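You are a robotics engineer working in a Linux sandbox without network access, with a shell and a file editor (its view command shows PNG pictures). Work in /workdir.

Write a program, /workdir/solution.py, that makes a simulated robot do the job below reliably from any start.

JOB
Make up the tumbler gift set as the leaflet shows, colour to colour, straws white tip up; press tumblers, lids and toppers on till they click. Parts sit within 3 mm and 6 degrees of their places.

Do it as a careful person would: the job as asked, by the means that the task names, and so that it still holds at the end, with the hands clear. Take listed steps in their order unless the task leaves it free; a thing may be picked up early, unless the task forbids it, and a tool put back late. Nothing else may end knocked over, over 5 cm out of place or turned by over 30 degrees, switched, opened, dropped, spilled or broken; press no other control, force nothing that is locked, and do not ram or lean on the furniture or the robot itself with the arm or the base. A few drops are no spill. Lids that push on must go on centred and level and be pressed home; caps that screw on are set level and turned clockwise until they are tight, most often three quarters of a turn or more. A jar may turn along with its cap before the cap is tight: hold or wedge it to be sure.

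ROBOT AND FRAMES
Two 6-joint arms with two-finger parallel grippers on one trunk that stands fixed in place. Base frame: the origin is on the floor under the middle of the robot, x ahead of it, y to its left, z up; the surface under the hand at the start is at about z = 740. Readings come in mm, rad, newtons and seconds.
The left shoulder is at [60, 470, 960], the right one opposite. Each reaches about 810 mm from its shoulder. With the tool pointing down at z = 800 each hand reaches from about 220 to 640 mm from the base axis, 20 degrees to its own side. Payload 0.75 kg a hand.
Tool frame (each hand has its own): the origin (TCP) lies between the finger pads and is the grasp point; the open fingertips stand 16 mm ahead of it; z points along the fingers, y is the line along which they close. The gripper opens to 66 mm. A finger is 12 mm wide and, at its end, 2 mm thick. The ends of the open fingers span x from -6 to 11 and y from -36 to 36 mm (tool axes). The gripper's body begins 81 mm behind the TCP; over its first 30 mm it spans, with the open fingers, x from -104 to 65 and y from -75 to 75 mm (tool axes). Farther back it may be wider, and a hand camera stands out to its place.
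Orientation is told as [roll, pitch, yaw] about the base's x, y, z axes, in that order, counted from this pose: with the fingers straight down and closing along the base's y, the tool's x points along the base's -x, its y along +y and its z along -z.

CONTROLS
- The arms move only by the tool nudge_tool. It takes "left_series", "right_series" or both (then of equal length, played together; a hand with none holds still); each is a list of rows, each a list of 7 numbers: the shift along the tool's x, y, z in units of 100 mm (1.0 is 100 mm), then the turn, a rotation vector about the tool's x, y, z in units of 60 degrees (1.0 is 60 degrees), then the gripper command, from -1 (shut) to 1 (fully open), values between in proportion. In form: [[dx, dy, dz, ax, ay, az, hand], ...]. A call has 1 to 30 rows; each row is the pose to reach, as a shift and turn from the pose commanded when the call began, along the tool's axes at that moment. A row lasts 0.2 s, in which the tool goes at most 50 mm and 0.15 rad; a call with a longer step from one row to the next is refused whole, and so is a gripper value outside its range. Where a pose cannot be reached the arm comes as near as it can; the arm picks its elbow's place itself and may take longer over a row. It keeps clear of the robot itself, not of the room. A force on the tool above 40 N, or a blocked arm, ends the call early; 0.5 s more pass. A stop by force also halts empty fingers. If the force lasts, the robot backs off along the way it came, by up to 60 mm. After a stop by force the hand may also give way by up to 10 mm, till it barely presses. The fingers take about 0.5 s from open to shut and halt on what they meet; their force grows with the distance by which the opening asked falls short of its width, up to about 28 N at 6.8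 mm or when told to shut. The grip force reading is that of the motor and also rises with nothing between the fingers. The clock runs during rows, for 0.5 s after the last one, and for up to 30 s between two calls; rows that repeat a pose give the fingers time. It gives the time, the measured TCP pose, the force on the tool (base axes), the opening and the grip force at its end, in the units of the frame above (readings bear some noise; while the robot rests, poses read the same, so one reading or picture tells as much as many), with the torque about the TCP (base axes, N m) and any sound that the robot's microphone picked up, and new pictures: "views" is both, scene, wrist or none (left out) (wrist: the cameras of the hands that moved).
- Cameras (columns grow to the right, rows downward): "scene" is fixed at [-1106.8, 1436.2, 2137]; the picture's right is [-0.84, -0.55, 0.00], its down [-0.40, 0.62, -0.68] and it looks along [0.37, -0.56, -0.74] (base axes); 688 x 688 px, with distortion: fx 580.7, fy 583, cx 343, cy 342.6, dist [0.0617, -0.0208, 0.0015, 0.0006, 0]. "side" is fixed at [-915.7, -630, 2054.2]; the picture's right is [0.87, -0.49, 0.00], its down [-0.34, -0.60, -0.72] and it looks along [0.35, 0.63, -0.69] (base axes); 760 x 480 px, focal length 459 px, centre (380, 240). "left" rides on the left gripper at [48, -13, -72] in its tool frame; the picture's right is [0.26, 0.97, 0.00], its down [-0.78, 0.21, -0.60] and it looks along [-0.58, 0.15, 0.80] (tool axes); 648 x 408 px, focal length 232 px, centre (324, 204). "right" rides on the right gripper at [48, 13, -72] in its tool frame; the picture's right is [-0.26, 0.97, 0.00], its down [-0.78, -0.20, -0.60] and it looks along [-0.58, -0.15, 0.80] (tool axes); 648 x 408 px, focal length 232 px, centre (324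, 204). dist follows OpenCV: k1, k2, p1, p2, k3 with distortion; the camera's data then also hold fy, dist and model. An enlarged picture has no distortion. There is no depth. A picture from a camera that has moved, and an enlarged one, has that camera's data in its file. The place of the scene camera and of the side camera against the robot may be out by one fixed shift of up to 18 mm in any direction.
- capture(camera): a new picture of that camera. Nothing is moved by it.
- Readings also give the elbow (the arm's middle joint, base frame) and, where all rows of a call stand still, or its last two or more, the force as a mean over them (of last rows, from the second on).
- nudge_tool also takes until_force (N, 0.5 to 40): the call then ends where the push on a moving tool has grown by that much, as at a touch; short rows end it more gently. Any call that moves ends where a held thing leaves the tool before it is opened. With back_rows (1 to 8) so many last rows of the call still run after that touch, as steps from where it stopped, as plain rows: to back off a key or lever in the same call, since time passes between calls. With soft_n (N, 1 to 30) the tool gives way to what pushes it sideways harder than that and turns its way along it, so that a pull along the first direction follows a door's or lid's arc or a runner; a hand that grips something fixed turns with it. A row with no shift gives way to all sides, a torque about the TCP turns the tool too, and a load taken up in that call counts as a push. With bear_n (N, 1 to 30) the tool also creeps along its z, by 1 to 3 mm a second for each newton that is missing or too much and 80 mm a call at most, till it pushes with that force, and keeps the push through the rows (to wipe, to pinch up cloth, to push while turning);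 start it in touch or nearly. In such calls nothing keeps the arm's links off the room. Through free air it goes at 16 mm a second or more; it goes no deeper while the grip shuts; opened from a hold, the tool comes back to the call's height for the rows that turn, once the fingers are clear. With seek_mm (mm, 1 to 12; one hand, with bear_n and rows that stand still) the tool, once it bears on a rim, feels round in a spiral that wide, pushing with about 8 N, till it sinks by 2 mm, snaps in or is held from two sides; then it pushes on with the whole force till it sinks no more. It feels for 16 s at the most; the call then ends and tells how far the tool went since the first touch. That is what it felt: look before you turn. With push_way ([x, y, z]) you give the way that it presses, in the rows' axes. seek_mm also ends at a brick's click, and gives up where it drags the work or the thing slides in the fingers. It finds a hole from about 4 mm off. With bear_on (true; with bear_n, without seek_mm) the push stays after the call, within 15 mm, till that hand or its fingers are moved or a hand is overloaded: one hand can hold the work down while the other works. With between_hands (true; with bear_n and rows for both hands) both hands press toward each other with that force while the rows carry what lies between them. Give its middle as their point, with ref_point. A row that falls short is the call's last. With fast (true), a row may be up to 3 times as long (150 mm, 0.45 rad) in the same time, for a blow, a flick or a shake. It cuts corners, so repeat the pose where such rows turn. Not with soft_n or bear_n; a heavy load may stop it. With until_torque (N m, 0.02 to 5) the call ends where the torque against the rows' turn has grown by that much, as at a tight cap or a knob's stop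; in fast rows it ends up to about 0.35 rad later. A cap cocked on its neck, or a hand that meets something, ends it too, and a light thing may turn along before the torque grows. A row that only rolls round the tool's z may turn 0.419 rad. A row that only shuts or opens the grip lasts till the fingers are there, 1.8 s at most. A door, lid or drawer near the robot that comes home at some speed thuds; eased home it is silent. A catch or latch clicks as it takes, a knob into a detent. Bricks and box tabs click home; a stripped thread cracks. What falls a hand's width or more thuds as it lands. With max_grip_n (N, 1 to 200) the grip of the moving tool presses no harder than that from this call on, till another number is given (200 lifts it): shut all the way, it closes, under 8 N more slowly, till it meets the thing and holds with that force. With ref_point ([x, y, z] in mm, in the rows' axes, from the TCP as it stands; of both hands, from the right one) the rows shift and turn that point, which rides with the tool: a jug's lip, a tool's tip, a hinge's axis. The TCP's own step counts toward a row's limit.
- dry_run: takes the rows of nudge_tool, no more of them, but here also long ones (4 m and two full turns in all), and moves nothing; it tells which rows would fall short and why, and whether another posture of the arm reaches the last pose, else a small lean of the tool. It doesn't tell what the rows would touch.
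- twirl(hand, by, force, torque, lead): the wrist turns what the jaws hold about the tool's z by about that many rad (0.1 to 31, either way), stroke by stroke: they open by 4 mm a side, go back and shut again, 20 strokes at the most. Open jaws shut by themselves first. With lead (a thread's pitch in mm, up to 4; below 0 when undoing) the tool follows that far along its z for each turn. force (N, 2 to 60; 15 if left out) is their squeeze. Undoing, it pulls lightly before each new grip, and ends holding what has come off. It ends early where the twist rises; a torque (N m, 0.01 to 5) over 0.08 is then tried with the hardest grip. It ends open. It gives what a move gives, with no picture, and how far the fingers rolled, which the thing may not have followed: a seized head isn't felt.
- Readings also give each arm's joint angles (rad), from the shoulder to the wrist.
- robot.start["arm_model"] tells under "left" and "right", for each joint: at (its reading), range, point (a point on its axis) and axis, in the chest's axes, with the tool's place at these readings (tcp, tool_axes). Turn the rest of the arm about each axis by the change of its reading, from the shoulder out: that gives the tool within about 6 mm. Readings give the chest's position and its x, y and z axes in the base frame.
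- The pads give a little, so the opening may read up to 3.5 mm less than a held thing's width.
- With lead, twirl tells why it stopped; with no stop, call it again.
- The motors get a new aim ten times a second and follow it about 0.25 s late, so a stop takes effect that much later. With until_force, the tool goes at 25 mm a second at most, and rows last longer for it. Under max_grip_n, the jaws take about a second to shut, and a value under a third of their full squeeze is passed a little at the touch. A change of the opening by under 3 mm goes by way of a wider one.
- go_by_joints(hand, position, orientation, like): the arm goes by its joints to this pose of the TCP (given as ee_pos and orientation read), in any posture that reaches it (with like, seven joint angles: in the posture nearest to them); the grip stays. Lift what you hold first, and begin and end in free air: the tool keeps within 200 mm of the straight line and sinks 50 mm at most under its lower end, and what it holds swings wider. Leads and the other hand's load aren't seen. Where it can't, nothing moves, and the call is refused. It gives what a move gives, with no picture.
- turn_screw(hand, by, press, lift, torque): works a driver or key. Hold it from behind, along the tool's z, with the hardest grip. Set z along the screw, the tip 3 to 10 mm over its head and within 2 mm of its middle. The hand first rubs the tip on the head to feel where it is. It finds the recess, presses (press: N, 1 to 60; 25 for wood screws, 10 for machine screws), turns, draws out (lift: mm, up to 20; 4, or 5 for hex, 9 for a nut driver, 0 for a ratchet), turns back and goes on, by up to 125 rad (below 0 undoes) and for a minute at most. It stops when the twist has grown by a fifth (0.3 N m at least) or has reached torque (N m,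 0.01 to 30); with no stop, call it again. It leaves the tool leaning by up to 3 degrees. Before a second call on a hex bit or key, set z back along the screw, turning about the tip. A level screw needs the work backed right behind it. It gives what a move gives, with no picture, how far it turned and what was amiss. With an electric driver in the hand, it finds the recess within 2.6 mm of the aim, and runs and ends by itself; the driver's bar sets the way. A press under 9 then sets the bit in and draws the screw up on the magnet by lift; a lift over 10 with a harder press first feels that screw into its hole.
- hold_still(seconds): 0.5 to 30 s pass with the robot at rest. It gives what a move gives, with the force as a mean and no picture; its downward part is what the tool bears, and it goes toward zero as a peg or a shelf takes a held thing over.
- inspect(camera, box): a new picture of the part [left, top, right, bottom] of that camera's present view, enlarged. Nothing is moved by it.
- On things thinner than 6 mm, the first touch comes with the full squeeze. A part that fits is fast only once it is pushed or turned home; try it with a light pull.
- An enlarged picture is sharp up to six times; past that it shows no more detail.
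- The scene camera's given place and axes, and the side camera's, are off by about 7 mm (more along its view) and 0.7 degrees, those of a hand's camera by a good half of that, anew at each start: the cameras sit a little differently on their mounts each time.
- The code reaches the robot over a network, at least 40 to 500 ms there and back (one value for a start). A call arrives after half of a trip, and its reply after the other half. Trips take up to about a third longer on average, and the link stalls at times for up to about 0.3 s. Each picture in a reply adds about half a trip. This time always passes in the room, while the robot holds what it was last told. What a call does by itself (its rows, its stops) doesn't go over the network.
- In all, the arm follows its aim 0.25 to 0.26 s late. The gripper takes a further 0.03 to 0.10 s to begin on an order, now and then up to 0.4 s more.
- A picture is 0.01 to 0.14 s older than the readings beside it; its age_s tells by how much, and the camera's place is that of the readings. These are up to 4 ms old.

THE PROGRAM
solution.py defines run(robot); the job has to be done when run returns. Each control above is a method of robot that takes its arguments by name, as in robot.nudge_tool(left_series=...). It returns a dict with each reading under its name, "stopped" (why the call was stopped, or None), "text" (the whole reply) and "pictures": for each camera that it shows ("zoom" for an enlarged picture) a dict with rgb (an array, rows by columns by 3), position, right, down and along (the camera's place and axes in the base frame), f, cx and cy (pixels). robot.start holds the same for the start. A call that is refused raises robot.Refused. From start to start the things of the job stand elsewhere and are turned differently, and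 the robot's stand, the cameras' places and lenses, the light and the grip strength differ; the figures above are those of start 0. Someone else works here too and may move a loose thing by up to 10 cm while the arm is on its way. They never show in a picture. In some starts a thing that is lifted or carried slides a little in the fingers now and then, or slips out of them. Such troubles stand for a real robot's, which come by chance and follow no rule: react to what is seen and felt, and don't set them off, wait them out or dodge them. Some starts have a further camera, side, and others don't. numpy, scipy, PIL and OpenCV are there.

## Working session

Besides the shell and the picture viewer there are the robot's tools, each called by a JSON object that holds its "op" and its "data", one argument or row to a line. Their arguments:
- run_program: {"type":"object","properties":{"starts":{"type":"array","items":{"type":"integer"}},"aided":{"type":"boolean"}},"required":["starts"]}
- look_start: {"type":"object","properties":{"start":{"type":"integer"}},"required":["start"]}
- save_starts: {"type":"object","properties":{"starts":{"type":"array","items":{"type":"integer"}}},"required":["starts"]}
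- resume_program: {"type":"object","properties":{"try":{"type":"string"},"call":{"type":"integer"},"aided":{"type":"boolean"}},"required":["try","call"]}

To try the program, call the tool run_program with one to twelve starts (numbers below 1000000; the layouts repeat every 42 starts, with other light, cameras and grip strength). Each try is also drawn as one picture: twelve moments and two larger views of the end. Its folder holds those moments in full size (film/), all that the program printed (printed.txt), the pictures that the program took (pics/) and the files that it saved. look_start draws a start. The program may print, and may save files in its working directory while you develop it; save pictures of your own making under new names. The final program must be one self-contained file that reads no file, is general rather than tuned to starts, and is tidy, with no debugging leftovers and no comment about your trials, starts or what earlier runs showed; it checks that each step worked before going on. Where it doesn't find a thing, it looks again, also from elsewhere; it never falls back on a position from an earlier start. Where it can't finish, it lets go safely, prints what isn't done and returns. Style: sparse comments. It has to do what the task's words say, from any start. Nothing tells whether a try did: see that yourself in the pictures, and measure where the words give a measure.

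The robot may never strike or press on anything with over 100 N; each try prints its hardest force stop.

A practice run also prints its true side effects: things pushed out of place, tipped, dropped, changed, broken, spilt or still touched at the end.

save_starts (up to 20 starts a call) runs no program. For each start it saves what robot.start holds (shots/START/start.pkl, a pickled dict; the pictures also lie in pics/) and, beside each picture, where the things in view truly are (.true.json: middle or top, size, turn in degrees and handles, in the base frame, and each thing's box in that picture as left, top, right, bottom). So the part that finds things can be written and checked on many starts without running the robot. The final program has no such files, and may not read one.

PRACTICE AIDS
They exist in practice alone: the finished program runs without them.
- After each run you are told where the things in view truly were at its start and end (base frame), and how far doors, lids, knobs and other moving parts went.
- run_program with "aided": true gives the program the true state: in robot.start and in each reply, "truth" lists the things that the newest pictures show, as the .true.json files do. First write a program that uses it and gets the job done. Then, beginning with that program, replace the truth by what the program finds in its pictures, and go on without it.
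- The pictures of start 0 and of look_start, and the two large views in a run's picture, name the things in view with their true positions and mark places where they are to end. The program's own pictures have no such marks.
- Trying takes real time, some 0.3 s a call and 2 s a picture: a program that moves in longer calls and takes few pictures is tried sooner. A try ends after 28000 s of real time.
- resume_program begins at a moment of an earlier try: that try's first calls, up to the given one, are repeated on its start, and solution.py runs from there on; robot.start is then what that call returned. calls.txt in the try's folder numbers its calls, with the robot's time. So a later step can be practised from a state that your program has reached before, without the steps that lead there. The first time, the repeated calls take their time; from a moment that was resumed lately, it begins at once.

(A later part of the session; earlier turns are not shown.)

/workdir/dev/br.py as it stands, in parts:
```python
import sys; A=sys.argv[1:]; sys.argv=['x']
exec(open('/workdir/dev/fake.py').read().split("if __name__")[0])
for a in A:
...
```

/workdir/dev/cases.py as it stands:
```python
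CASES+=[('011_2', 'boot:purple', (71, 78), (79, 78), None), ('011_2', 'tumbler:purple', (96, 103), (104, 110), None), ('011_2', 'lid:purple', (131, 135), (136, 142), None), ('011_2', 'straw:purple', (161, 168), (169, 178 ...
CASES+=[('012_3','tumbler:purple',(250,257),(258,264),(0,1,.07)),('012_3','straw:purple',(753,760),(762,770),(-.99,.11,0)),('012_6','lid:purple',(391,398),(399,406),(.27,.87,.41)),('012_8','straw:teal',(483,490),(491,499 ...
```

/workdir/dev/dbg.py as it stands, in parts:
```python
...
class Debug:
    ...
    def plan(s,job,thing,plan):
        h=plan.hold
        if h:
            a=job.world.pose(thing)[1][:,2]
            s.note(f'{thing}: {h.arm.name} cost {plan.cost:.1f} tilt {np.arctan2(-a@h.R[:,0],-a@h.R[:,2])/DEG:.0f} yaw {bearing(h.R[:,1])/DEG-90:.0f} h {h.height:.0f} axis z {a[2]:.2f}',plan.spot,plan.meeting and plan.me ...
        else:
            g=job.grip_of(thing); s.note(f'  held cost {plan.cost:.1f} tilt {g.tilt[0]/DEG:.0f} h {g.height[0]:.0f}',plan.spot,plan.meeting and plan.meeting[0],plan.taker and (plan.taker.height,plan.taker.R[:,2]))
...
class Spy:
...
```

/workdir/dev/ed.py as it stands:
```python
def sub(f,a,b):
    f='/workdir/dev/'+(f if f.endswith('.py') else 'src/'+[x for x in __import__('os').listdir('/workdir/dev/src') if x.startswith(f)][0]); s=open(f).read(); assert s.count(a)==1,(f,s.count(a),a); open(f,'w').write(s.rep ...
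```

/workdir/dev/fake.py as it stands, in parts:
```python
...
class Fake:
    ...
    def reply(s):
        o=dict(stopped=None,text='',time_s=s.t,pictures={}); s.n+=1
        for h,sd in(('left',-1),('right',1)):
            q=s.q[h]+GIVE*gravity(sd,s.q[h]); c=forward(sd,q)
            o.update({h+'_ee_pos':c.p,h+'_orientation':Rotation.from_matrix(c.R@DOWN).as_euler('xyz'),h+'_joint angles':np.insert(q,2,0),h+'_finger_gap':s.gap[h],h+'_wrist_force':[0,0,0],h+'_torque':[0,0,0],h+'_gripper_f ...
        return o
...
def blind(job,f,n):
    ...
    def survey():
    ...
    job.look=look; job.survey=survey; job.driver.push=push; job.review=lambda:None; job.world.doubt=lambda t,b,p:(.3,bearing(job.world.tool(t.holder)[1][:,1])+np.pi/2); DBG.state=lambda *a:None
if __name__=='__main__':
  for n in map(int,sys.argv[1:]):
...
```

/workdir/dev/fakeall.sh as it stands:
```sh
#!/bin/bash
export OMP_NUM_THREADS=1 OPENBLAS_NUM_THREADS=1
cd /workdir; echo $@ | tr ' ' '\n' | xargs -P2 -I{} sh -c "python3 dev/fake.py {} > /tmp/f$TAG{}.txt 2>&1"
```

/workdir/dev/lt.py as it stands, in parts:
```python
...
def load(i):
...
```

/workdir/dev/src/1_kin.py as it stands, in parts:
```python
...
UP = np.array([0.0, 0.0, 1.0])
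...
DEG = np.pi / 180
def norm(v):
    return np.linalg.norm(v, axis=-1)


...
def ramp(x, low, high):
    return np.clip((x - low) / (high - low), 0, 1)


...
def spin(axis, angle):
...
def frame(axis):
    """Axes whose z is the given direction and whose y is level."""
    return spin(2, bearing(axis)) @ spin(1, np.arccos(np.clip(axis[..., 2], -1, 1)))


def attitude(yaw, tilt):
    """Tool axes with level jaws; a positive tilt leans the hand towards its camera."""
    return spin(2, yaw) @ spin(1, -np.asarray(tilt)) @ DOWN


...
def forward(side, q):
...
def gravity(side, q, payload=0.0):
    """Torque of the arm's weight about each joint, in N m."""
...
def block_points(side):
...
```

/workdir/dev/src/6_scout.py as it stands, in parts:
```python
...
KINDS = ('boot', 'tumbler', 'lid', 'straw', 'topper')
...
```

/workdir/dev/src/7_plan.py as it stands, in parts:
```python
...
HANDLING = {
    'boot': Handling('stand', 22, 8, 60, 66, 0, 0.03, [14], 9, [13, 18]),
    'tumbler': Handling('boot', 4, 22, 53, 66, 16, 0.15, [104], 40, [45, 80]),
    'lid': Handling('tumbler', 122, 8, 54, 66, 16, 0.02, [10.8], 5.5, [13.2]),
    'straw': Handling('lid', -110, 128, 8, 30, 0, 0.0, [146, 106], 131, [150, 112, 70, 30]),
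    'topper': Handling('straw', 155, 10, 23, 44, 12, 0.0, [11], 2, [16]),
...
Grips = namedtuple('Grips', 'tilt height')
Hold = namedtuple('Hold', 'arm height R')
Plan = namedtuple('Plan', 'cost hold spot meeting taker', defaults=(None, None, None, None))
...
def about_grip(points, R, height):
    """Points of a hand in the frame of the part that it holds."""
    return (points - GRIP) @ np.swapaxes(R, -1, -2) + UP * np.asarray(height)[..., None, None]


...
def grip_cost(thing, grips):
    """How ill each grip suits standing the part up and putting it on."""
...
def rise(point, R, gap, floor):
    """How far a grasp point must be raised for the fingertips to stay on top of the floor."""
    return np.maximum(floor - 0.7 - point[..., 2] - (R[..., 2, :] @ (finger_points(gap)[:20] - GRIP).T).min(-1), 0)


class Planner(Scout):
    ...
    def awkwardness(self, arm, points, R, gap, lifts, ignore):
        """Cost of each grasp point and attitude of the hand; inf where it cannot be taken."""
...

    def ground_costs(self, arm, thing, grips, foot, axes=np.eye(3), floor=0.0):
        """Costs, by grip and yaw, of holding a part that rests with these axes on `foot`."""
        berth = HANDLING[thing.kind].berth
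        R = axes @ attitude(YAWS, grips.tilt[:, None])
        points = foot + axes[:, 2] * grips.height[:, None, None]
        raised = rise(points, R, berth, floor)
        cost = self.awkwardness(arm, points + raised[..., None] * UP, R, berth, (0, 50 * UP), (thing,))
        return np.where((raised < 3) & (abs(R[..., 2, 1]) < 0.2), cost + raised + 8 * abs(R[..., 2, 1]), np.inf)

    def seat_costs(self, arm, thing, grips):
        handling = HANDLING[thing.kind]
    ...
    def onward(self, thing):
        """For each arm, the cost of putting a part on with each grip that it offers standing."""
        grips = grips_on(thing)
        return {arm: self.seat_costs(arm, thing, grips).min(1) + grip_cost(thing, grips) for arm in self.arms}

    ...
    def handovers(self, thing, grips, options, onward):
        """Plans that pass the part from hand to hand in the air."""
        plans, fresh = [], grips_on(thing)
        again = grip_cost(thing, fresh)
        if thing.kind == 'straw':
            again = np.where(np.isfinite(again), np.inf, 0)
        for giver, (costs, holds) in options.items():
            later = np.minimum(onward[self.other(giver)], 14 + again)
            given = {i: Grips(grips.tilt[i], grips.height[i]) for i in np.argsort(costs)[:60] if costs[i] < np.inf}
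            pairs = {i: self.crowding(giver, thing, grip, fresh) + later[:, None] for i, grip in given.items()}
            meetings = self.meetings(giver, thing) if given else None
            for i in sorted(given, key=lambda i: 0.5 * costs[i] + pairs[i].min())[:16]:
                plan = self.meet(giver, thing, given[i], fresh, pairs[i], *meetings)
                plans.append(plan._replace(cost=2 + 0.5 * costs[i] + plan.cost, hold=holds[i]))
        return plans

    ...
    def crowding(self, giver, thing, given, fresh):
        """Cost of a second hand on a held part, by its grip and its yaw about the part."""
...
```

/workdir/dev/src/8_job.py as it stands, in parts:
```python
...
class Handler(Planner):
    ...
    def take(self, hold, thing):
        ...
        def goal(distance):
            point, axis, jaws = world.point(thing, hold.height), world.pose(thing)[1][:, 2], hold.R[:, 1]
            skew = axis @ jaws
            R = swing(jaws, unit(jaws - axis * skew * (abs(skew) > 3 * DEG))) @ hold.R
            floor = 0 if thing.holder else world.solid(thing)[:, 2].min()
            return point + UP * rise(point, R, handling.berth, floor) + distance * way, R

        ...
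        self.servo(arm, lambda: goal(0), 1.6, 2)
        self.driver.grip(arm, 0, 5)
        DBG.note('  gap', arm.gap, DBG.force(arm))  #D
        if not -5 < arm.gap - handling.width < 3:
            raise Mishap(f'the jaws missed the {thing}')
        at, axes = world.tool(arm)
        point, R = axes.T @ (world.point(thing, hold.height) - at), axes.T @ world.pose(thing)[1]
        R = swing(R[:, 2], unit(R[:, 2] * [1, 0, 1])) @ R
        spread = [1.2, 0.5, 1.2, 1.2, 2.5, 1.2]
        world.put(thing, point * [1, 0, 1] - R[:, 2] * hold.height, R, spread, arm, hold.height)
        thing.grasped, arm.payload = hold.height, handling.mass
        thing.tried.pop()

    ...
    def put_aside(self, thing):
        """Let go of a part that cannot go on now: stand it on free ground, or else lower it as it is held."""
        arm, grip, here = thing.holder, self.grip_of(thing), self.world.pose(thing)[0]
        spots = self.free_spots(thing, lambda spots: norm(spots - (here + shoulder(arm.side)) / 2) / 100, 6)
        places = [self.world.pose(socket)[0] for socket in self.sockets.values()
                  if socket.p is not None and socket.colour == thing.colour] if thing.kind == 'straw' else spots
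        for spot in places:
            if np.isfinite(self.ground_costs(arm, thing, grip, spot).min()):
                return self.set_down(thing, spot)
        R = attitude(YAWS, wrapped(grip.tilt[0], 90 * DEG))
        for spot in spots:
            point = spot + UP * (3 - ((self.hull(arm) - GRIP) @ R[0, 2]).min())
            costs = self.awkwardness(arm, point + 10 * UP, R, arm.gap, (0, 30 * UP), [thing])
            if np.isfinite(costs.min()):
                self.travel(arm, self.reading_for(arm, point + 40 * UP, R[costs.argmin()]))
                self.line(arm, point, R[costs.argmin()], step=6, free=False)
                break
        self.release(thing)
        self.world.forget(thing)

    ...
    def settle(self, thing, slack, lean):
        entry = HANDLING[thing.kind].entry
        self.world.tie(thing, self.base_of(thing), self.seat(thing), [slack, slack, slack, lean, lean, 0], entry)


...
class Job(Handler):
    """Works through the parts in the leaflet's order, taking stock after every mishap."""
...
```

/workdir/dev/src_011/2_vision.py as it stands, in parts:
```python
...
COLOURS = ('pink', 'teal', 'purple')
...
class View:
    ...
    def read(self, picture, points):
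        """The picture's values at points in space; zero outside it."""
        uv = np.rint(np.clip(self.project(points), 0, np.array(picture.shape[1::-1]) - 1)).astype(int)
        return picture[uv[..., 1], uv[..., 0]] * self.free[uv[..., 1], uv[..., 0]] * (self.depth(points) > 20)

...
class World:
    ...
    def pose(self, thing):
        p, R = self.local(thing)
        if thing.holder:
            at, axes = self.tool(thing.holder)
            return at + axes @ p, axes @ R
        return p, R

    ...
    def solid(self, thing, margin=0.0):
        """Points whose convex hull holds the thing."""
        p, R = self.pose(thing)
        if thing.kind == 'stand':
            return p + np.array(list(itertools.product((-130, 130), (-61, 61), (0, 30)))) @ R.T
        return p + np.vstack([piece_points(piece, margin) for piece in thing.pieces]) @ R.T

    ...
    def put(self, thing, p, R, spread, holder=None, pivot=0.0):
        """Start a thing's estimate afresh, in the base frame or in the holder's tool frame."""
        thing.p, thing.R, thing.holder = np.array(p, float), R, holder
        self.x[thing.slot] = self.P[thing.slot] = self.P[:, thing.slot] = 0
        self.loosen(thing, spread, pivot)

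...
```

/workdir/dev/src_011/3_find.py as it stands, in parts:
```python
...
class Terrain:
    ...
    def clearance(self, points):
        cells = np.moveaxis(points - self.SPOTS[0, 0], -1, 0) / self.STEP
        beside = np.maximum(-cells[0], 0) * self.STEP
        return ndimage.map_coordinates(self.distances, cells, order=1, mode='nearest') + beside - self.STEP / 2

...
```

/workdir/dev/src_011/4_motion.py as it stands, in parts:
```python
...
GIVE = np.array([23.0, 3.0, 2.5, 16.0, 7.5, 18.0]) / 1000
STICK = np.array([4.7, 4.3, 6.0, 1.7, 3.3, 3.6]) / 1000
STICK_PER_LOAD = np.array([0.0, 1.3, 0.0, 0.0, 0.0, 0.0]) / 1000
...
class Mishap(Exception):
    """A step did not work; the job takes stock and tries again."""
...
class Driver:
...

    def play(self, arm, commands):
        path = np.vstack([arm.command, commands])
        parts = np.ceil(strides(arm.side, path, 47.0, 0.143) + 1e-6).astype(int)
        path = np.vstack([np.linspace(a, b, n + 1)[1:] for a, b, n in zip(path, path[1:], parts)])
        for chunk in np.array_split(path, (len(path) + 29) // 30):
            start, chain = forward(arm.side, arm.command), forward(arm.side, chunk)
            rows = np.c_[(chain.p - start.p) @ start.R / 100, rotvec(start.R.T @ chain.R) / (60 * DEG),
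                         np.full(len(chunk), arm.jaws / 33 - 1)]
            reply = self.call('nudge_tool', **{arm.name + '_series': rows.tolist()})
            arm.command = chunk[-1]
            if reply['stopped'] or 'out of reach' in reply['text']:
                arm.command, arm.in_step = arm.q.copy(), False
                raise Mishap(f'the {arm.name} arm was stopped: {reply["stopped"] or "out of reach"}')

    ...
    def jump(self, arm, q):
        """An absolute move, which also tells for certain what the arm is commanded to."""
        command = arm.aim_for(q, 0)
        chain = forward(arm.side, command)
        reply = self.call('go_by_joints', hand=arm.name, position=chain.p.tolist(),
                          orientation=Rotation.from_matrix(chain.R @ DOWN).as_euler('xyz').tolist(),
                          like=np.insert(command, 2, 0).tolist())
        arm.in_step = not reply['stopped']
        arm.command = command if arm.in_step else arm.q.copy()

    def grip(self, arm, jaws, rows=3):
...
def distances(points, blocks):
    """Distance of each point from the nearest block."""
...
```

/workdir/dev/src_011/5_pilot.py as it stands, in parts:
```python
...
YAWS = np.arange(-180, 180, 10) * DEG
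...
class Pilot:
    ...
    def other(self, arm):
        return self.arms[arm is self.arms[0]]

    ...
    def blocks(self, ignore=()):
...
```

```bash
cd /workdir; export OMP_NUM_THREADS=1 OPENBLAS_NUM_THREADS=1; cat > /tmp/b.py <<'E'
exec(open('/workdir/dev/lib.py').read())
np.set_printoptions(precision=1)
for run in sys.argv[1:]:
  D=pickle.load(open(f'/workdir/runs/{run}/log.pkl','rb'))
  for side in(-1,1):
    S=[s for s in D['servos'] if s['side']==side and s['free']]
    # offset of the readings from the untrimmed model, in joints and in space
    rows=[]
    for s in S:
        q=s['q']; load=gravity(side,q,s['payload']); half=STICK+STICK_PER_LOAD*abs(load)
        model=s['cmd'][-1]+GIVE*load-s['way'][-1]*half
        rows.append(np.r_[s['n'],q[2],(q-model)*1000,forward(side,q).p-forward(side,model).p,s['way'][-1]])
    rows=np.array(rows); print(run,side)
    for c in np.array_split(rows,8): print('  n %4d'%c[0,0],'joint',np.median(c[:,2:8],0),'xyz',np.median(c[:,8:11],0),'sd',c[:,8:11].std(0))
    for lo,hi in((.3,.7),(.7,1),(1,1.4),(1.4,1.9),(1.9,3)):
        c=rows[(rows[:,1]>lo)&(rows[:,1]<=hi)]
        if len(c)>3: print('  elbow',lo,len(c),np.median(c[:,2:8],0),np.median(c[:,8:11],0))
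E
python3 /tmp/b.py 012_start3 012_start13 | sed 's/  */ /g'
```

```text
012_start3 -1
 n 4 joint [ 0.3 -0.4 0.7 -0.5 -0.4 0.2] xyz [0.2 0.3 0. ] sd [1.3 1. 1.2]
 n 82 joint [ 0.3 -0.4 1. -0.6 -1.7 1.4] xyz [-0.1 -0. 0.1] sd [0.7 1. 1. ]
 n 167 joint [ 0.4 0.1 1.1 -1.2 0.4 -1.4] xyz [-0.4 0.2 -0.3] sd [1.2 0.9 1.1]
 n 259 joint [ 0.9 -0.1 1.5 -0.8 -0.4 -0.4] xyz [-0.5 0. 0.2] sd [1.4 0.8 1.6]
 n 334 joint [ 1.4 0.3 -0.9 -1.9 1.2 1.7] xyz [-0.3 -0.4 -0. ] sd [1.4 1. 1.3]
 n 426 joint [ 0.6 -1.1 2.5 -0.7 -0.8 0.8] xyz [-0.4 -0.1 -0.1] sd [1.2 1. 1.3]
 n 575 joint [0.2 0.2 1.8 0.2 0.3 0.1] xyz [-0.3 0. -0.1] sd [0.8 1.1 1.5]
 n 775 joint [-0.5 -1.1 -0.5 -1. 0.7 -1. ] xyz [-0.2 0.6 -0.1] sd [0.9 1.2 1.5]
 elbow 0.7 15 [ 0.7 -1.2 1.3 -1.2 1.4 -0.1] [-0.5 0.2 -0.5]
 elbow 1 30 [ 0.4 -1.5 4.6 -0.2 0.7 -0.1] [-0.4 0.1 -0.7]
 elbow 1.4 86 [ 0.6 -0.6 1.3 -1. 0.6 -0.5] [-0.5 0.1 0. ]
 elbow 1.9 42 [-0.1 0.8 -0.5 -2. -1.9 1.1] [0.8 0.1 0.1]
012_start3 1
 n 3 joint [-0.5 -0.9 1.1 -0.3 -0.5 1. ] xyz [-0.4 -0.4 -0.3] sd [1.1 0.8 1. ]
 n 200 joint [ 2.5 0.2 -8.7 -2.8 10.3 3.3] xyz [-0.8 0.5 1.8] sd [1.1 1.2 1.8]
 n 363 joint [ 2. -2.7 -6. -4. 10. 8.2] xyz [-0.4 0.8 2.1] sd [1.1 1.1 1.6]
 n 460 joint [ 2.3 -4. -4.7 -0.9 9.9 3.8] xyz [-0.7 0.8 2.4] sd [1.4 0.7 1.1]
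 n 553 joint [ 1.7 5.4 -16. -5.5 14.5 4.4] xyz [-0.1 0.6 1.1] sd [1.2 1. 1.1]
 n 645 joint [ 0.5 7. -21.8 -1.6 15. 0.9] xyz [0.5 0.3 1.8] sd [1.2 1. 1.1]
 n 706 joint [ 1. 3. -7.6 2.1 9.6 0.4] xyz [0.1 1.1 2.5] sd [0.6 0.9 2.3]
 n 846 joint [-0.1 -0.3 3.1 -2. 1.3 0.2] xyz [-0.3 -0.3 -0.7] sd [1. 0.8 1.5]
 elbow 0.3 8 [ 1.9 5.2 -15.1 -2.1 15.9 2. ] [-0. 0. 1.1]
 elbow 0.7 51 [ 0.9 6.7 -20.7 -2.3 14.8 2.4] [0.1 0.4 1.7]
 elbow 1 26 [ 0.7 -2.4 -2.8 0.2 7.1 0.5] [-0.4 0.2 1.9]
 elbow 1.4 46 [ 0.8 -2. -1. -2.1 2.8 1.9] [-0.7 -0.1 0.3]
 elbow 1.9 30 [ 3.7 -3.2 -2.3 -2.2 5.8 6.8] [-0.6 0.8 2. ]
012_start13 -1
 n 4 joint [-0.1 0.5 -0.1 0. 0.2 0.6] xyz [0.4 0.1 0.2] sd [1.2 1. 1.1]
 n 68 joint [-1.6 1.2 -1.3 0.8 0.4 0. ] xyz [ 0.3 0.4 -0.2] sd [0.8 0.7 0.9]
 n 147 joint [-0.3 2.4 -2.3 1. -2.6 -1.1] xyz [ 0.8 -0. -0.2] sd [0.8 0.8 1.4]
 n 216 joint [-1. 0.8 -0.6 1.1 0.6 -0. ] xyz [ 0.3 0. -0. ] sd [0.9 0.9 2.1]
 n 308 joint [-0.2 1.7 -2.2 0.5 0.8 -0.6] xyz [ 0.3 -0.3 0. ] sd [0.7 0.9 1.1]
 n 431 joint [ 0. -1. 0.7 0.3 -0.5 -1.5] xyz [ 0.1 -0. 0.2] sd [1. 1. 0.8]
 n 554 joint [-0.9 -0.2 1.7 0.8 -1.3 -1.6] xyz [-0.3 0. 0. ] sd [1. 0.9 0.8]
 n 686 joint [-1.2 -0.4 -1.1 1.8 -2. -1.2] xyz [ 0.6 -0.1 1.1] sd [0.9 1.1 1. ]
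 elbow 0.7 40 [-0.6 0.6 -1.1 0.9 -0.2 -0.2] [ 0.3 -0. -0.1]
 elbow 1 44 [-0.9 0.5 -0.1 1.3 -0.2 -1. ] [ 0.2 0.3 -0.1]
 elbow 1.4 41 [ 0.1 -0.4 0.2 0.8 0.6 -1.8] [ 0.4 -0.3 0.2]
 elbow 1.9 29 [-1. 2.1 -1.6 0.2 -2.5 -0.1] [ 1.2 0.2 -0.1]
012_start13 1
 n 3 joint [ 0.5 0.3 2.1 -0.7 -2. 1.9] xyz [-0.1 0.3 -0.6] sd [0.9 0.9 0.9]
 n 84 joint [ 0.3 -0.9 0.5 0.2 0.7 -0.6] xyz [-0.6 -0.1 0.1] sd [0.9 0.8 1.1]
 n 250 joint [ 0.4 -1.6 2.6 0.2 -0.6 0.6] xyz [-0.9 -0.4 0.1] sd [1.1 1. 1.8]
 n 364 joint [ 1.6 -0.3 -0.9 -0.4 -0.5 2. ] xyz [-0.5 0.3 -0. ] sd [0.7 1.1 0.7]
 n 470 joint [ 1.5 -1.5 1.8 -0.2 -0. 1.1] xyz [-0.6 0.1 0. ] sd [0.8 0.8 1. ]
 n 533 joint [ 1.1 -1.7 2.3 0.4 -2.3 1.3] xyz [-0.4 0.2 0.1] sd [0.7 1. 0.8]
 n 630 joint [ 1.7 -0.3 2.6 -0.4 -2.1 2. ] xyz [-0.9 -0. -0.6] sd [0.7 0.7 1.6]
 n 681 joint [ 1.8 -4. 5.7 -1.9 -1. 4. ] xyz [-1.5 0.3 -0. ] sd [0.7 1.1 0.7]
 elbow 0.7 21 [ 1. -1.6 3.2 -0.1 -3.8 1.4] [-1.2 0.3 0. ]
 elbow 1 20 [ 0.9 -2.3 3.9 0.7 -2. 2.2] [-1.1 -0.1 -0.2]
 elbow 1.4 51 [ 1.2 -1. 1.3 -0.3 0.7 1.5] [-0.5 0.1 -0.1]
 elbow 1.9 17 [ 2.1 -0.7 0.1 -1.3 -2.9 2.3] [-0.4 0.8 -0.2]
```

```bash
cd /workdir/dev; export OMP_NUM_THREADS=1 OPENBLAS_NUM_THREADS=1; cat > /tmp/b.py <<'E'
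exec(open('/workdir/dev/lib.py').read())
D=pickle.load(open('/workdir/runs/012_start3/log.pkl','rb'))
for s in [s for s in D['servos'] if s['side']==1 and s['free'] and 180<s['n']<400]:
    q=s['q']; load=gravity(1,q,s['payload']); model=s['cmd'][-1]+GIVE*load-s['way'][-1]*(STICK+STICK_PER_LOAD*abs(load))
    print(s['n'],round((forward(1,q).p-forward(1,model).p)[2],1),end=' | ')
E
python3 /tmp/b.py; cat > reach.py <<'E'
import sys; A=sys.argv[1:]; sys.argv=['x']
exec(open('/workdir/dev/fake.py').read().split("if __name__")[0])
def best(job,t,heights,skews,roll,berth):
    foot,Rt=job.world.pose(t); ax=frame(Rt[:,2]); out=np.inf
    tilt,h=(a.ravel() for a in np.meshgrid(YAWS,heights)); body=about_grip(block_points(1),attitude(0,tilt),h)
    ok=np.maximum(norm(body[...,:2])-t.radius,abs(body[...,2]-t.height/2)-t.height/2).min(1)>12; tilt,h=tilt[ok],h[ok]
    for sk in skews:
        R=spin(2,sk*DEG)@ax@attitude(YAWS,tilt[:,None]); pts=foot+ax[:,2]*h[:,None,None]+0*R[...,0]
        raised=rise(pts,R,berth,740); k=(raised<3)&(abs(R[...,2,1])<roll)&(R[...,2,2]<0)
        for arm in job.arms:
            out=min(out,(job.awkwardness(arm,pts[k]+raised[k,None]*UP,R[k],berth,(0,35*UP),(t,))).min())
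    return out
rng=np.random.default_rng(0); rows=[]
for n in (3,6,8,13,4,15,20,22):
    f=Fake(n); job=Job(Spy(f)); blind(job,f,n); job.survey(); w=job.world
    for k in KINDS[:3]:
        for c in COLOURS: x=job.parts[k,c]; job.settle(x,.1,.1); x.seated=True
    t=job.parts['straw','teal']; c=0
    while c<14:
        m=w.pose(job.stand)[0]+np.r_[rng.normal(size=2)*[110,130],4]; a=spin(2,rng.uniform(0,7))[:,0]; P=m+np.outer(np.linspace(-82,82,9),a)
        if distances(P,job.blocks([t])).min()<4 or m[0]<280 or job.terrain.clearance(P).min()<-8: continue
        c+=1; w.put(t,m-a*82.5,frame(a),[.1]*6); H=[150,112,70,30]; H2=[157,135,112,85,55,30,10]
        rows.append([m[0]-w.pose(job.stand)[0][0],best(job,t,H,[0],.2,30),best(job,t,H2,[0],.2,30),best(job,t,H2,[0],.4,20),best(job,t,H2,[0,-25,25],.2,30),best(job,t,H2,[0,-20,20,-40,40],.4,24)])
rows=np.array(rows)
for name,k in(('front',rows[:,0]<0),('behind',rows[:,0]>=0)): print(name,k.sum(),np.isfinite(rows[k,1:]).mean(0),(rows[k,1:]<10).mean(0))
E
time python3 reach.py
```

```text
200 0.2 | 212 -1.9 | 234 0.8 | 256 -1.7 | 258 0.6 | 276 1.8 | 279 1.1 | 282 1.9 | 301 4.3 | 309 1.6 | 311 3.9 | 319 3.8 | 321 4.3 | 329 0.3 | 331 3.8 | 353 1.4 | 355 3.3 | 357 2.2 | 359 3.2 | 361 3.7 | 363 1.7 | 365 3.9 | 367 2.6 | 369 5.7 | 371 4.0 | 373 1.7 | 381 0.3 | 383 3.6 | 396 2.3 | 398 1.1 | front 85 [0.99 0.99 1.   1.   1.  ] [0.96 0.98 0.99 1.   1.  ]
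behind 27 [0.78 0.78 0.81 0.89 0.96] [0.67 0.7  0.7  0.74 0.89]
real	2m55.404s
user	2m54.561s
sys	0m0.759s
```

```bash
cd /workdir; export OMP_NUM_THREADS=1 OPENBLAS_NUM_THREADS=1; sed -i "s/,('012_6','lid:purple',(391,398),(399,406),(.27,.87,.41)),('012_8','straw:teal',(483,490),(491,499),(.64,.76,0))//" dev/cases.py; cat > /tmp/e.py <<'E'
exec(open('/workdir/dev/ed.py').read())
sub('4','''                arm.command, arm.in_step = arm.q.copy(), False
                raise Mishap(''','''                self.lose_step()
                raise Mishap(''')
sub('4','''    def play(self, arm, commands):''','''    def lose_step(self):
        """A stop resets the commands of both arms."""
        for arm in self.arms:
            arm.command, arm.in_step = arm.q.copy(), False

    def play(self, arm, commands):''')
sub('4','''        arm.in_step = not reply['stopped']
        arm.command = command if arm.in_step else arm.q.copy()
''','''        arm.command, arm.in_step = command, True
        if reply['stopped']:
            self.lose_step()
''')
sub('7',"[150, 112, 70, 30]","[152, 132, 112, 80, 45, 12]")
sub('7',"Hold = namedtuple('Hold', 'arm height R')","Hold = namedtuple('Hold', 'arm height R skew', defaults=(0.0,))")
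sub('7','''    def ground_costs(self, arm, thing, grips, foot, axes=np.eye(3), floor=0.0):
        """Costs, by grip and yaw, of holding a part that rests with these axes on `foot`."""
        berth = HANDLING[thing.kind].berth
        R = axes @ attitude(YAWS, grips.tilt[:, None])
        points = foot + axes[:, 2] * grips.height[:, None, None]
        raised = rise(points, R, berth, floor)
        cost = self.awkwardness(arm, points + raised[..., None] * UP, R, berth, (0, 50 * UP), (thing,))
        return np.where((raised < 3) & (abs(R[..., 2, 1]) < 0.2), cost + raised + 8 * abs(R[..., 2, 1]), np.inf)
''','''    def ground_costs(self, arm, thing, grips, foot, axes=np.eye(3), floor=0.0, skew=0.0):
        """Costs, by grip and yaw, of holding a part that rests with these axes on `foot`."""
        berth = HANDLING[thing.kind].berth
        R = spin(2, skew) @ axes @ attitude(YAWS, grips.tilt[:, None])
        points = foot + axes[:, 2] * grips.height[:, None, None]
        raised, roll = rise(points, R, berth, floor), abs(R[..., 2, 1])
        fit = (raised < 3) & (roll < 0.2)
        cost = np.where(fit, raised + 8 * roll + abs(skew) / (5 * DEG), np.inf)
        cost[fit] += self.awkwardness(arm, (points + raised[..., None] * UP)[fit], R[fit], berth, (0, 50 * UP), (thing,))
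        return cost
''')
sub('7','''        R = axes @ attitude(YAWS, grips.tilt[:, None])
        for arm in self.arms:
            costs = self.ground_costs(arm, thing, grips, foot, axes, self.world.solid(thing)[:, 2].min())
            for hold in thing.tried:
                costs += 2.5 * (hold.arm is arm) * ramp((R * hold.R).sum((-1, -2)), 2.4, 3)
            options[arm] = costs.min(1), [Hold(arm, grips.height[i], R[i, k]) for i, k in enumerate(costs.argmin(1))]
''','''        # The closing jaws turn a small lying part square, so they may come askew to it.
        skews = np.array([0, -20, 20, -40, 40] if thing.radius < 15 and abs(axes[2, 2]) < 0.6 else [0]) * DEG
        R = np.hstack([spin(2, skew) @ axes @ attitude(YAWS, grips.tilt[:, None]) for skew in skews])
        floor = self.world.solid(thing)[:, 2].min()
        for arm in self.arms:
            costs = np.hstack([self.ground_costs(arm, thing, grips, foot, axes, floor, skew) for skew in skews])
            for hold in thing.tried:
                costs += 2.5 * (hold.arm is arm) * ramp((R * hold.R).sum((-1, -2)), 2.4, 3)
            options[arm] = costs.min(1), [Hold(arm, grips.height[i], R[i, k], skews[k // len(YAWS)])
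                                          for i, k in enumerate(costs.argmin(1))]
''')
sub('7','''        again = grip_cost(thing, fresh)
        if thing.kind == 'straw':
            again = np.where(np.isfinite(again), np.inf, 0)
        for giver, (costs, holds) in options.items():
            later = np.minimum(onward[self.other(giver)], 14 + again)
''','''        for giver, (costs, holds) in options.items():
            again = grip_cost(thing, fresh)
            if thing.kind == 'straw' and np.isfinite(costs).any():
                again = np.array([(self.crowding(self.other(giver), thing, Grips(*grip), fresh).min(1) + onward[giver]).min()
                                  for grip in zip(*fresh)])
            later = np.minimum(onward[self.other(giver)], 14 + again)
''')
sub('8',"            skew = axis @ jaws\n","            skew = axis @ jaws * (not hold.skew)\n")
sub('8',"        spread = [1.2, 0.5, 1.2, 1.2, 2.5, 1.2]\n","        spread = np.array([1.2, 0.5, 1.2, 1.2, 2.5, 1.2]) * (1 + abs(hold.skew) / (12 * DEG))\n")
sub('8','''        places = [self.world.pose(socket)[0] for socket in self.sockets.values()
                  if socket.p is not None and socket.colour == thing.colour] if thing.kind == 'straw' else spots
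        for spot in places:
            if np.isfinite(self.ground_costs(arm, thing, grip, spot).min()):
''','''        for spot in spots:
            if thing.kind != 'straw' and np.isfinite(self.ground_costs(arm, thing, grip, spot).min() + grip_cost(thing, grip)):
''')
sub('8',"point = spot + UP * (3 - (","point = spot + UP * (5 - (")
sub('dbg.py',"h {h.height:.0f} axis z {a[2]:.2f}'","h {h.height:.0f} axis z {a[2]:.2f} skew {h.skew/DEG:.0f}'")
E
python3 /tmp/e.py; cat dev/sm.py; for r in 012_6 012_8 012_13; do python3 dev/sm.py $r | cut -c1-170; done
```

```text
# one line per part from notes
import sys,re,glob,numpy as np
def num(s): return [float(x) for x in re.findall(r'-?\d+\.?\d*',s)]
for run in sys.argv[1:]:
  for d in sorted(glob.glob('/workdir/runs/'+(run.replace('_','_start') if '_' in run else run+'_*'))):
    print('==',d[14:]); line=''
    for l in open(d+'/notes.txt'):
        if not l.startswith('['): continue
        n=l[1:l.index(']')]; b=l[l.index(']')+1:].strip()
        m=re.match(r'(\w+) (\w+): (\w)\w+ cost (\S+) tilt (\S+)(.*)',b)
        if m:
            if line: print(line)
            line=f'{n:>3} {m[1][:2]} {m[2][:4]} {m[3]} c{m[4]} t{m[5]}'+(' VIA' if '[' in m[6] else '')
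        elif b.startswith('observe'): line+=' o'+re.search(r'doubt (\S+)',b)[1]
        elif b.startswith('look') and '!!' in b:
            for p in b.split('|'):
                k=re.search(r'(\w+) (\d+) \S+ \d+ !!',p)
                if k and int(k[2])>=15: line+=f' !{b[5]}{k[1][:3]}'
        elif b.startswith(('above','left est','pressed')) and 'TRUE' in b:
            t=num(b.split('TRUE')[1]); line+=f' {b[0].upper()}({t[0]-t[6]:.0f},{t[1]-t[7]:.0f},t{t[5]:.0f})' if 'boot' not in line[:12] else ''
        elif b.startswith('above'): line+=' A'
        elif b.startswith('pushed'): line+=' p%.0f'%num(b.split("'F'")[1])[2]
        elif 'snap' in b: line+=' SNAP'
        elif 'thud' in b: line+=' THUD'
        elif b.startswith('MISHAP'): line+=f'\n      [{n}] '+b[7:110]
        elif b.startswith(('located','dropped')): line+=f'\n      [{n}] '+b[:150]
    print(line)
== 012_start6
 54 te boot r c2.9 t30 o0.8
 82 pi boot l c2.1 t20 o0.7
113 pu boot l c3.8 t10 VIA
129 pu boot r c1.7 t10 !rboo
      [132] purple boot: the purple boot is not where it was
      [153] located purple boot [429.7 -56.3 752.7] [  0.1   0.  100. ] TRUE [431.0, -56.0, 753.0] z[740.0, 766.0] tilt 0 yaw -52.0
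153 pu boot r c2.1 t20 o0.8
187 te tumb r c0.9 t30 o1.4 A(0,-1,t0) SNAP p12 P(0,0,t1) L(0,0,t0)
219 pi tumb l c1.4 t30 o1.4 A(0,-1,t1) SNAP p12 P(-1,0,t1) L(0,0,t0)
253 pu tumb l c2.1 t10 VIA
269 pu tumb r c0.1 t10 o1.2 A(-1,1,t0) SNAP L(0,0,t0)
302 te lid r c3.9 t31 o0.8 A(0,0,t0) SNAP p11 P(0,0,t1) L(0,0,t0)
337 pi lid r c3.9 t39 o0.9 A(0,0,t0) SNAP p11 P(0,0,t1) L(0,0,t0)
371 pu lid r c0.4 t10
      [385] dropped test flip [ 462. -276.  892.]
      [388] purple lid: test drop
      [389] dropped purple lid [ 474.8 -283.3  898.5] THUD
      [406] located purple lid [ 319.  -337.6  767.9] [26.9 87.1 41.1] TRUE [319.0, -336.0, 768.0] z[734.0, 802.0] tilt 66 yaw -140.0
406 pu lid r c2.7 t30 o0.9 A(-1,0,t0) SNAP p12 P(-1,0,t1) L(0,0,t0)
437 te stra r c1.9 t40
      [448] dropped test 24 26 [ 534.8  -56.6 1098.3] THUD
      [451] teal straw: test drop
      [452] dropped teal straw [538.8 -44.3 938.4]
      [462] located teal straw NOT TRUE [636.0, -28.0, 744.0] z[739.0, 749.0] tilt 90 yaw 178.0
      [482] located teal straw [634.1 -27.1 743.4] [ 3.3 99.9 -0.1] TRUE [636.0, -28.0, 744.0] z[739.0, 749.0] tilt 90 yaw 178.0
      [482] teal straw: the teal straw is out of reach
      [484] teal straw: the teal straw is out of reach
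      [486] teal straw: the teal straw is out of reach
      [488] teal straw: the teal straw is out of reach
      [490] teal straw: the teal straw is out of reach
      [492] teal straw: the teal straw is out of reach
494 pi stra r c5.7 t60 o5.4 o1.1 A(-1,0,t1) L(0,0,t0)
528 pu stra r c0.8 t30 o5.4 A(-1,0,t0) L(0,0,t1)
558 pi topp l c1.5 t30
      [569] dropped test 9 28 [351.4   9.8 831.5]
      [572] pink topper: test drop
      [573] dropped pink topper [330.7  32.4 796.7]
      [592] located pink topper [360.5 -15.9 753.9] [  0.5  -0.2 100. ] TRUE [363.0, -16.0, 752.0] z[740.0, 765.0] tilt 0 yaw -4.0
592 pi topp l c1.6 t30 o1.5 A(-2,0,t0) SNAP L(0,0,t0)
623 pu topp r c1.1 t20 o1.2 A(-1,1,t1) SNAP p10 P(-2,-1,t1) L(-2,-1,t2) L(1,0,t1)
== 012_start8
 62 pu boot l c3.3 t20 o0.8 !rsta
 93 te boot l c3.6 t-10 o0.5
126 pi boot l c1.6 t10 o0.8
157 pu tumb l c0.4 t20 o1.3 A(1,0,t0) SNAP p10 P(-1,0,t0) L(0,0,t0)
194 te tumb l c0.0 t10 o1.2 A(0,1,t0) SNAP p10 P(0,0,t0) L(0,0,t0)
226 pi tumb l c0.0 t10 o1.2 o0.9 o0.9 A(1,0,t0) SNAP L(0,0,t0)
263 pu lid r c3.7 t30
      [273] dropped test 9 26 [ 428.  -154.6  961.8] THUD
      [276] purple lid: test drop
      [277] dropped purple lid [ 426.5 -166.1  946.8]
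      [297] located purple lid [ 434.  -164.7  753.2] [  0.3  -0.1 100. ] TRUE [435.0, -163.0, 753.0] z[744.0, 762.0] tilt 0 yaw 67.0
297 pu lid r c2.4 t30 o1.0 A(0,0,t0) SNAP p13 P(-1,0,t0) L(0,0,t0)
329 te lid r c5.9 t40 o1.0 A(0,0,t0) SNAP p12 P(0,0,t1) L(0,0,t0)
364 pi lid l c0.1 t10
      [376] dropped test flip [414. 324. 862.] THUD
      [379] pink lid: test drop
      [380] dropped pink lid [408.7 310.9 867.7]
      [397] located pink lid [488.2 300.3 753.2] [ -0.   -0.1 100. ] TRUE [486.0, 303.0, 753.0] z[744.0, 762.0] tilt 0 yaw 86.0
397 pi lid l c0.1 t10 o0.8 A(1,-1,t0) SNAP L(0,0,t0)
426 pu stra r c2.4 t40 o5.8 A(1,1,t0) A(0,0,t0) L(1,1,t0)
466 te stra r c5.7 t60
      [476] dropped test 25 40 [ 500.6  -99.9 1108.4] THUD
      [479] teal straw: test drop
      [480] dropped teal straw [ 453.7 -138.9  974.1]
      [499] located teal straw [580.3   8.2 744. ] [64.5 76.4  0.2] TRUE [579.0, 11.0, 744.0] z[739.0, 750.0] tilt 90 yaw 140.0
      [499] teal straw: the teal straw is out of reach
      [501] teal straw: the teal straw is out of reach
      [503] teal straw: the teal straw is out of reach
      [505] teal straw: the teal straw is out of reach
      [507] teal straw: the teal straw is out of reach
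      [509] teal straw: the teal straw is out of reach
511 pi stra r c3.6 t-70 VIA o4.1 A(-1,0,t0) L(-1,0,t0)
555 pu topp l c1.8 t30 o1.4 A(0,-1,t0) SNAP !rstr L(0,0,t0)
587 pi topp r c2.0 t10 VIA
604 pi topp l c0.0 t10 o1.0 A(0,0,t1) SNAP p8 P(0,0,t0) L(1,0,t0)
== 012_start13
 54 pu boot l c1.6 t21 !lboo
      [57] purple boot: the purple boot is not where it was
      [71] located purple boot [664.7 352.5 752.3] [  0.1   0.4 100. ] TRUE [669.0, 352.0, 753.0] z[740.0, 766.0] tilt 0 yaw 165.0
 71 pu boot l c5.2 t40 o0.9
100 te boot l c1.4 t10 o0.7
129 pi boot l c1.6 t-0 o0.6
161 pu tumb l c0.7 t20
      [172] dropped test 26 29 [538.6 107.7 946.2]
      [176] purple tumbler: test drop
      [177] dropped purple tumbler [515.8  59.8 826. ]
      [197] located purple tumbler [539.8 144.6 852.9] [  0.2  -0.3 100. ] TRUE [545.0, 144.0, 853.0] z[788.0, 918.0] tilt 0 yaw -147.0
197 pu tumb l c0.2 t20 o1.3 A(0,1,t0) SNAP p10 P(0,1,t1) L(0,0,t0)
229 te tumb l c0.3 t10 !ltum !ltum o11.6 !ltum !rtum
      [244] teal tumbler: the teal tumbler is not where it was !ltum o17.4 !ltum o3.0 !ltum o2.8 !ltum !ltum A(-1,0,t0) SNAP !lboo L(0,0,t0)
279 pi tumb l c0.0 t10
      [290] dropped test 16 19 [552.3 273.5 944.3]
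      [293] pink tumbler: test drop
      [294] dropped pink tumbler [558.3 222.3 823.7]
      [311] located pink tumbler [477.5 380.3 770.4] [-65.9  75.2  -0. ] TRUE [483.0, 379.0, 771.0] z[735.0, 807.0] tilt 90 yaw -139.0
311 pi tumb l c6.8 t50 o1.6 A(0,0,t1) SNAP p15 P(-1,1,t1) L(0,0,t0)
343 pu lid r c6.6 t26 o0.8 A(0,0,t0) SNAP L(0,0,t0)
373 te lid l c0.5 t20 o0.8 A(0,-1,t0) SNAP L(0,0,t0)
403 pi lid r c2.3 t0 VIA
419 pi lid l c0.0 t10 o0.7 A(0,1,t0) SNAP L(0,0,t0)
450 pu stra r c3.3 t40
      [460] dropped test 13 26 [ 332.6 -180.4 1015.9] THUD
      [463] purple straw: test drop
      [464] dropped purple straw [ 349.5 -149.   876.1]
      [484] located purple straw [ 375.7 -120.8  752.8] [59.6 80.1  6.4] TRUE [380.0, -122.0, 753.0] z[743.0, 763.0] tilt 87 yaw -53.0
484 pu stra r c4.2 t90 VIA o6.3 A(0,1,t0) L(0,1,t0)
527 te stra r c4.1 t-70 VIA o5.5 A(0,0,t0) L(1,-1,t1)
574 pi stra r c3.9 t-70 VIA o5.4 A(1,-1,t0) L(1,-1,t0)
618 pu topp r c3.2 t30 o1.3 A(1,0,t0) SNAP L(1,3,t2)
651 te topp r c2.6 t-0 VIA
      [661] dropped test 15 19 [343.2 -81.9 827.4]
      [664] teal topper: test drop
      [665] dropped teal topper [323.1 -46.1 801.3]
      [685] located teal topper [ 351.7 -120.4  756.4] [  0.   -0.4 100. ] TRUE [356.0, -122.0, 756.0] z[744.0, 769.0] tilt 0 yaw -145.0
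685 te topp l c0.9 t30 o1.5 A(-1,0,t1) SNAP p11 P(-2,1,t1) L(-1,1,t1)
719 pi topp r c3.8 t30 VIA
737 pi topp l c0.4 t20 o1.2 A(0,1,t0) SNAP L(0,0,t0)
```

```bash
cd /workdir; FALL=1 TAG=F timeout 570 dev/fakeall.sh 3 9 11 14; grep -h -e MISHAP -e END -e LIMIT -e Error /tmp/fF3.txt /tmp/fF9.txt /tmp/fF11.txt /tmp/fF14.txt | cut -c1-120| sed 's/^\[[0-9]*\] //' | uniq -c
```

```text
      7 MISHAP teal straw: the teal straw is out of reach
      1 END 3 534 974 258 ['teal straw', 'teal topper']
      1 END 9 633 1178 292 []
      7 MISHAP pink topper: the pink topper is out of reach
      1 END 11 545 1003 207 ['pink topper']
      7 MISHAP pink lid: the pink lid is out of reach
      1 END 14 512 939 239 ['pink lid', 'pink straw', 'pink topper']
```

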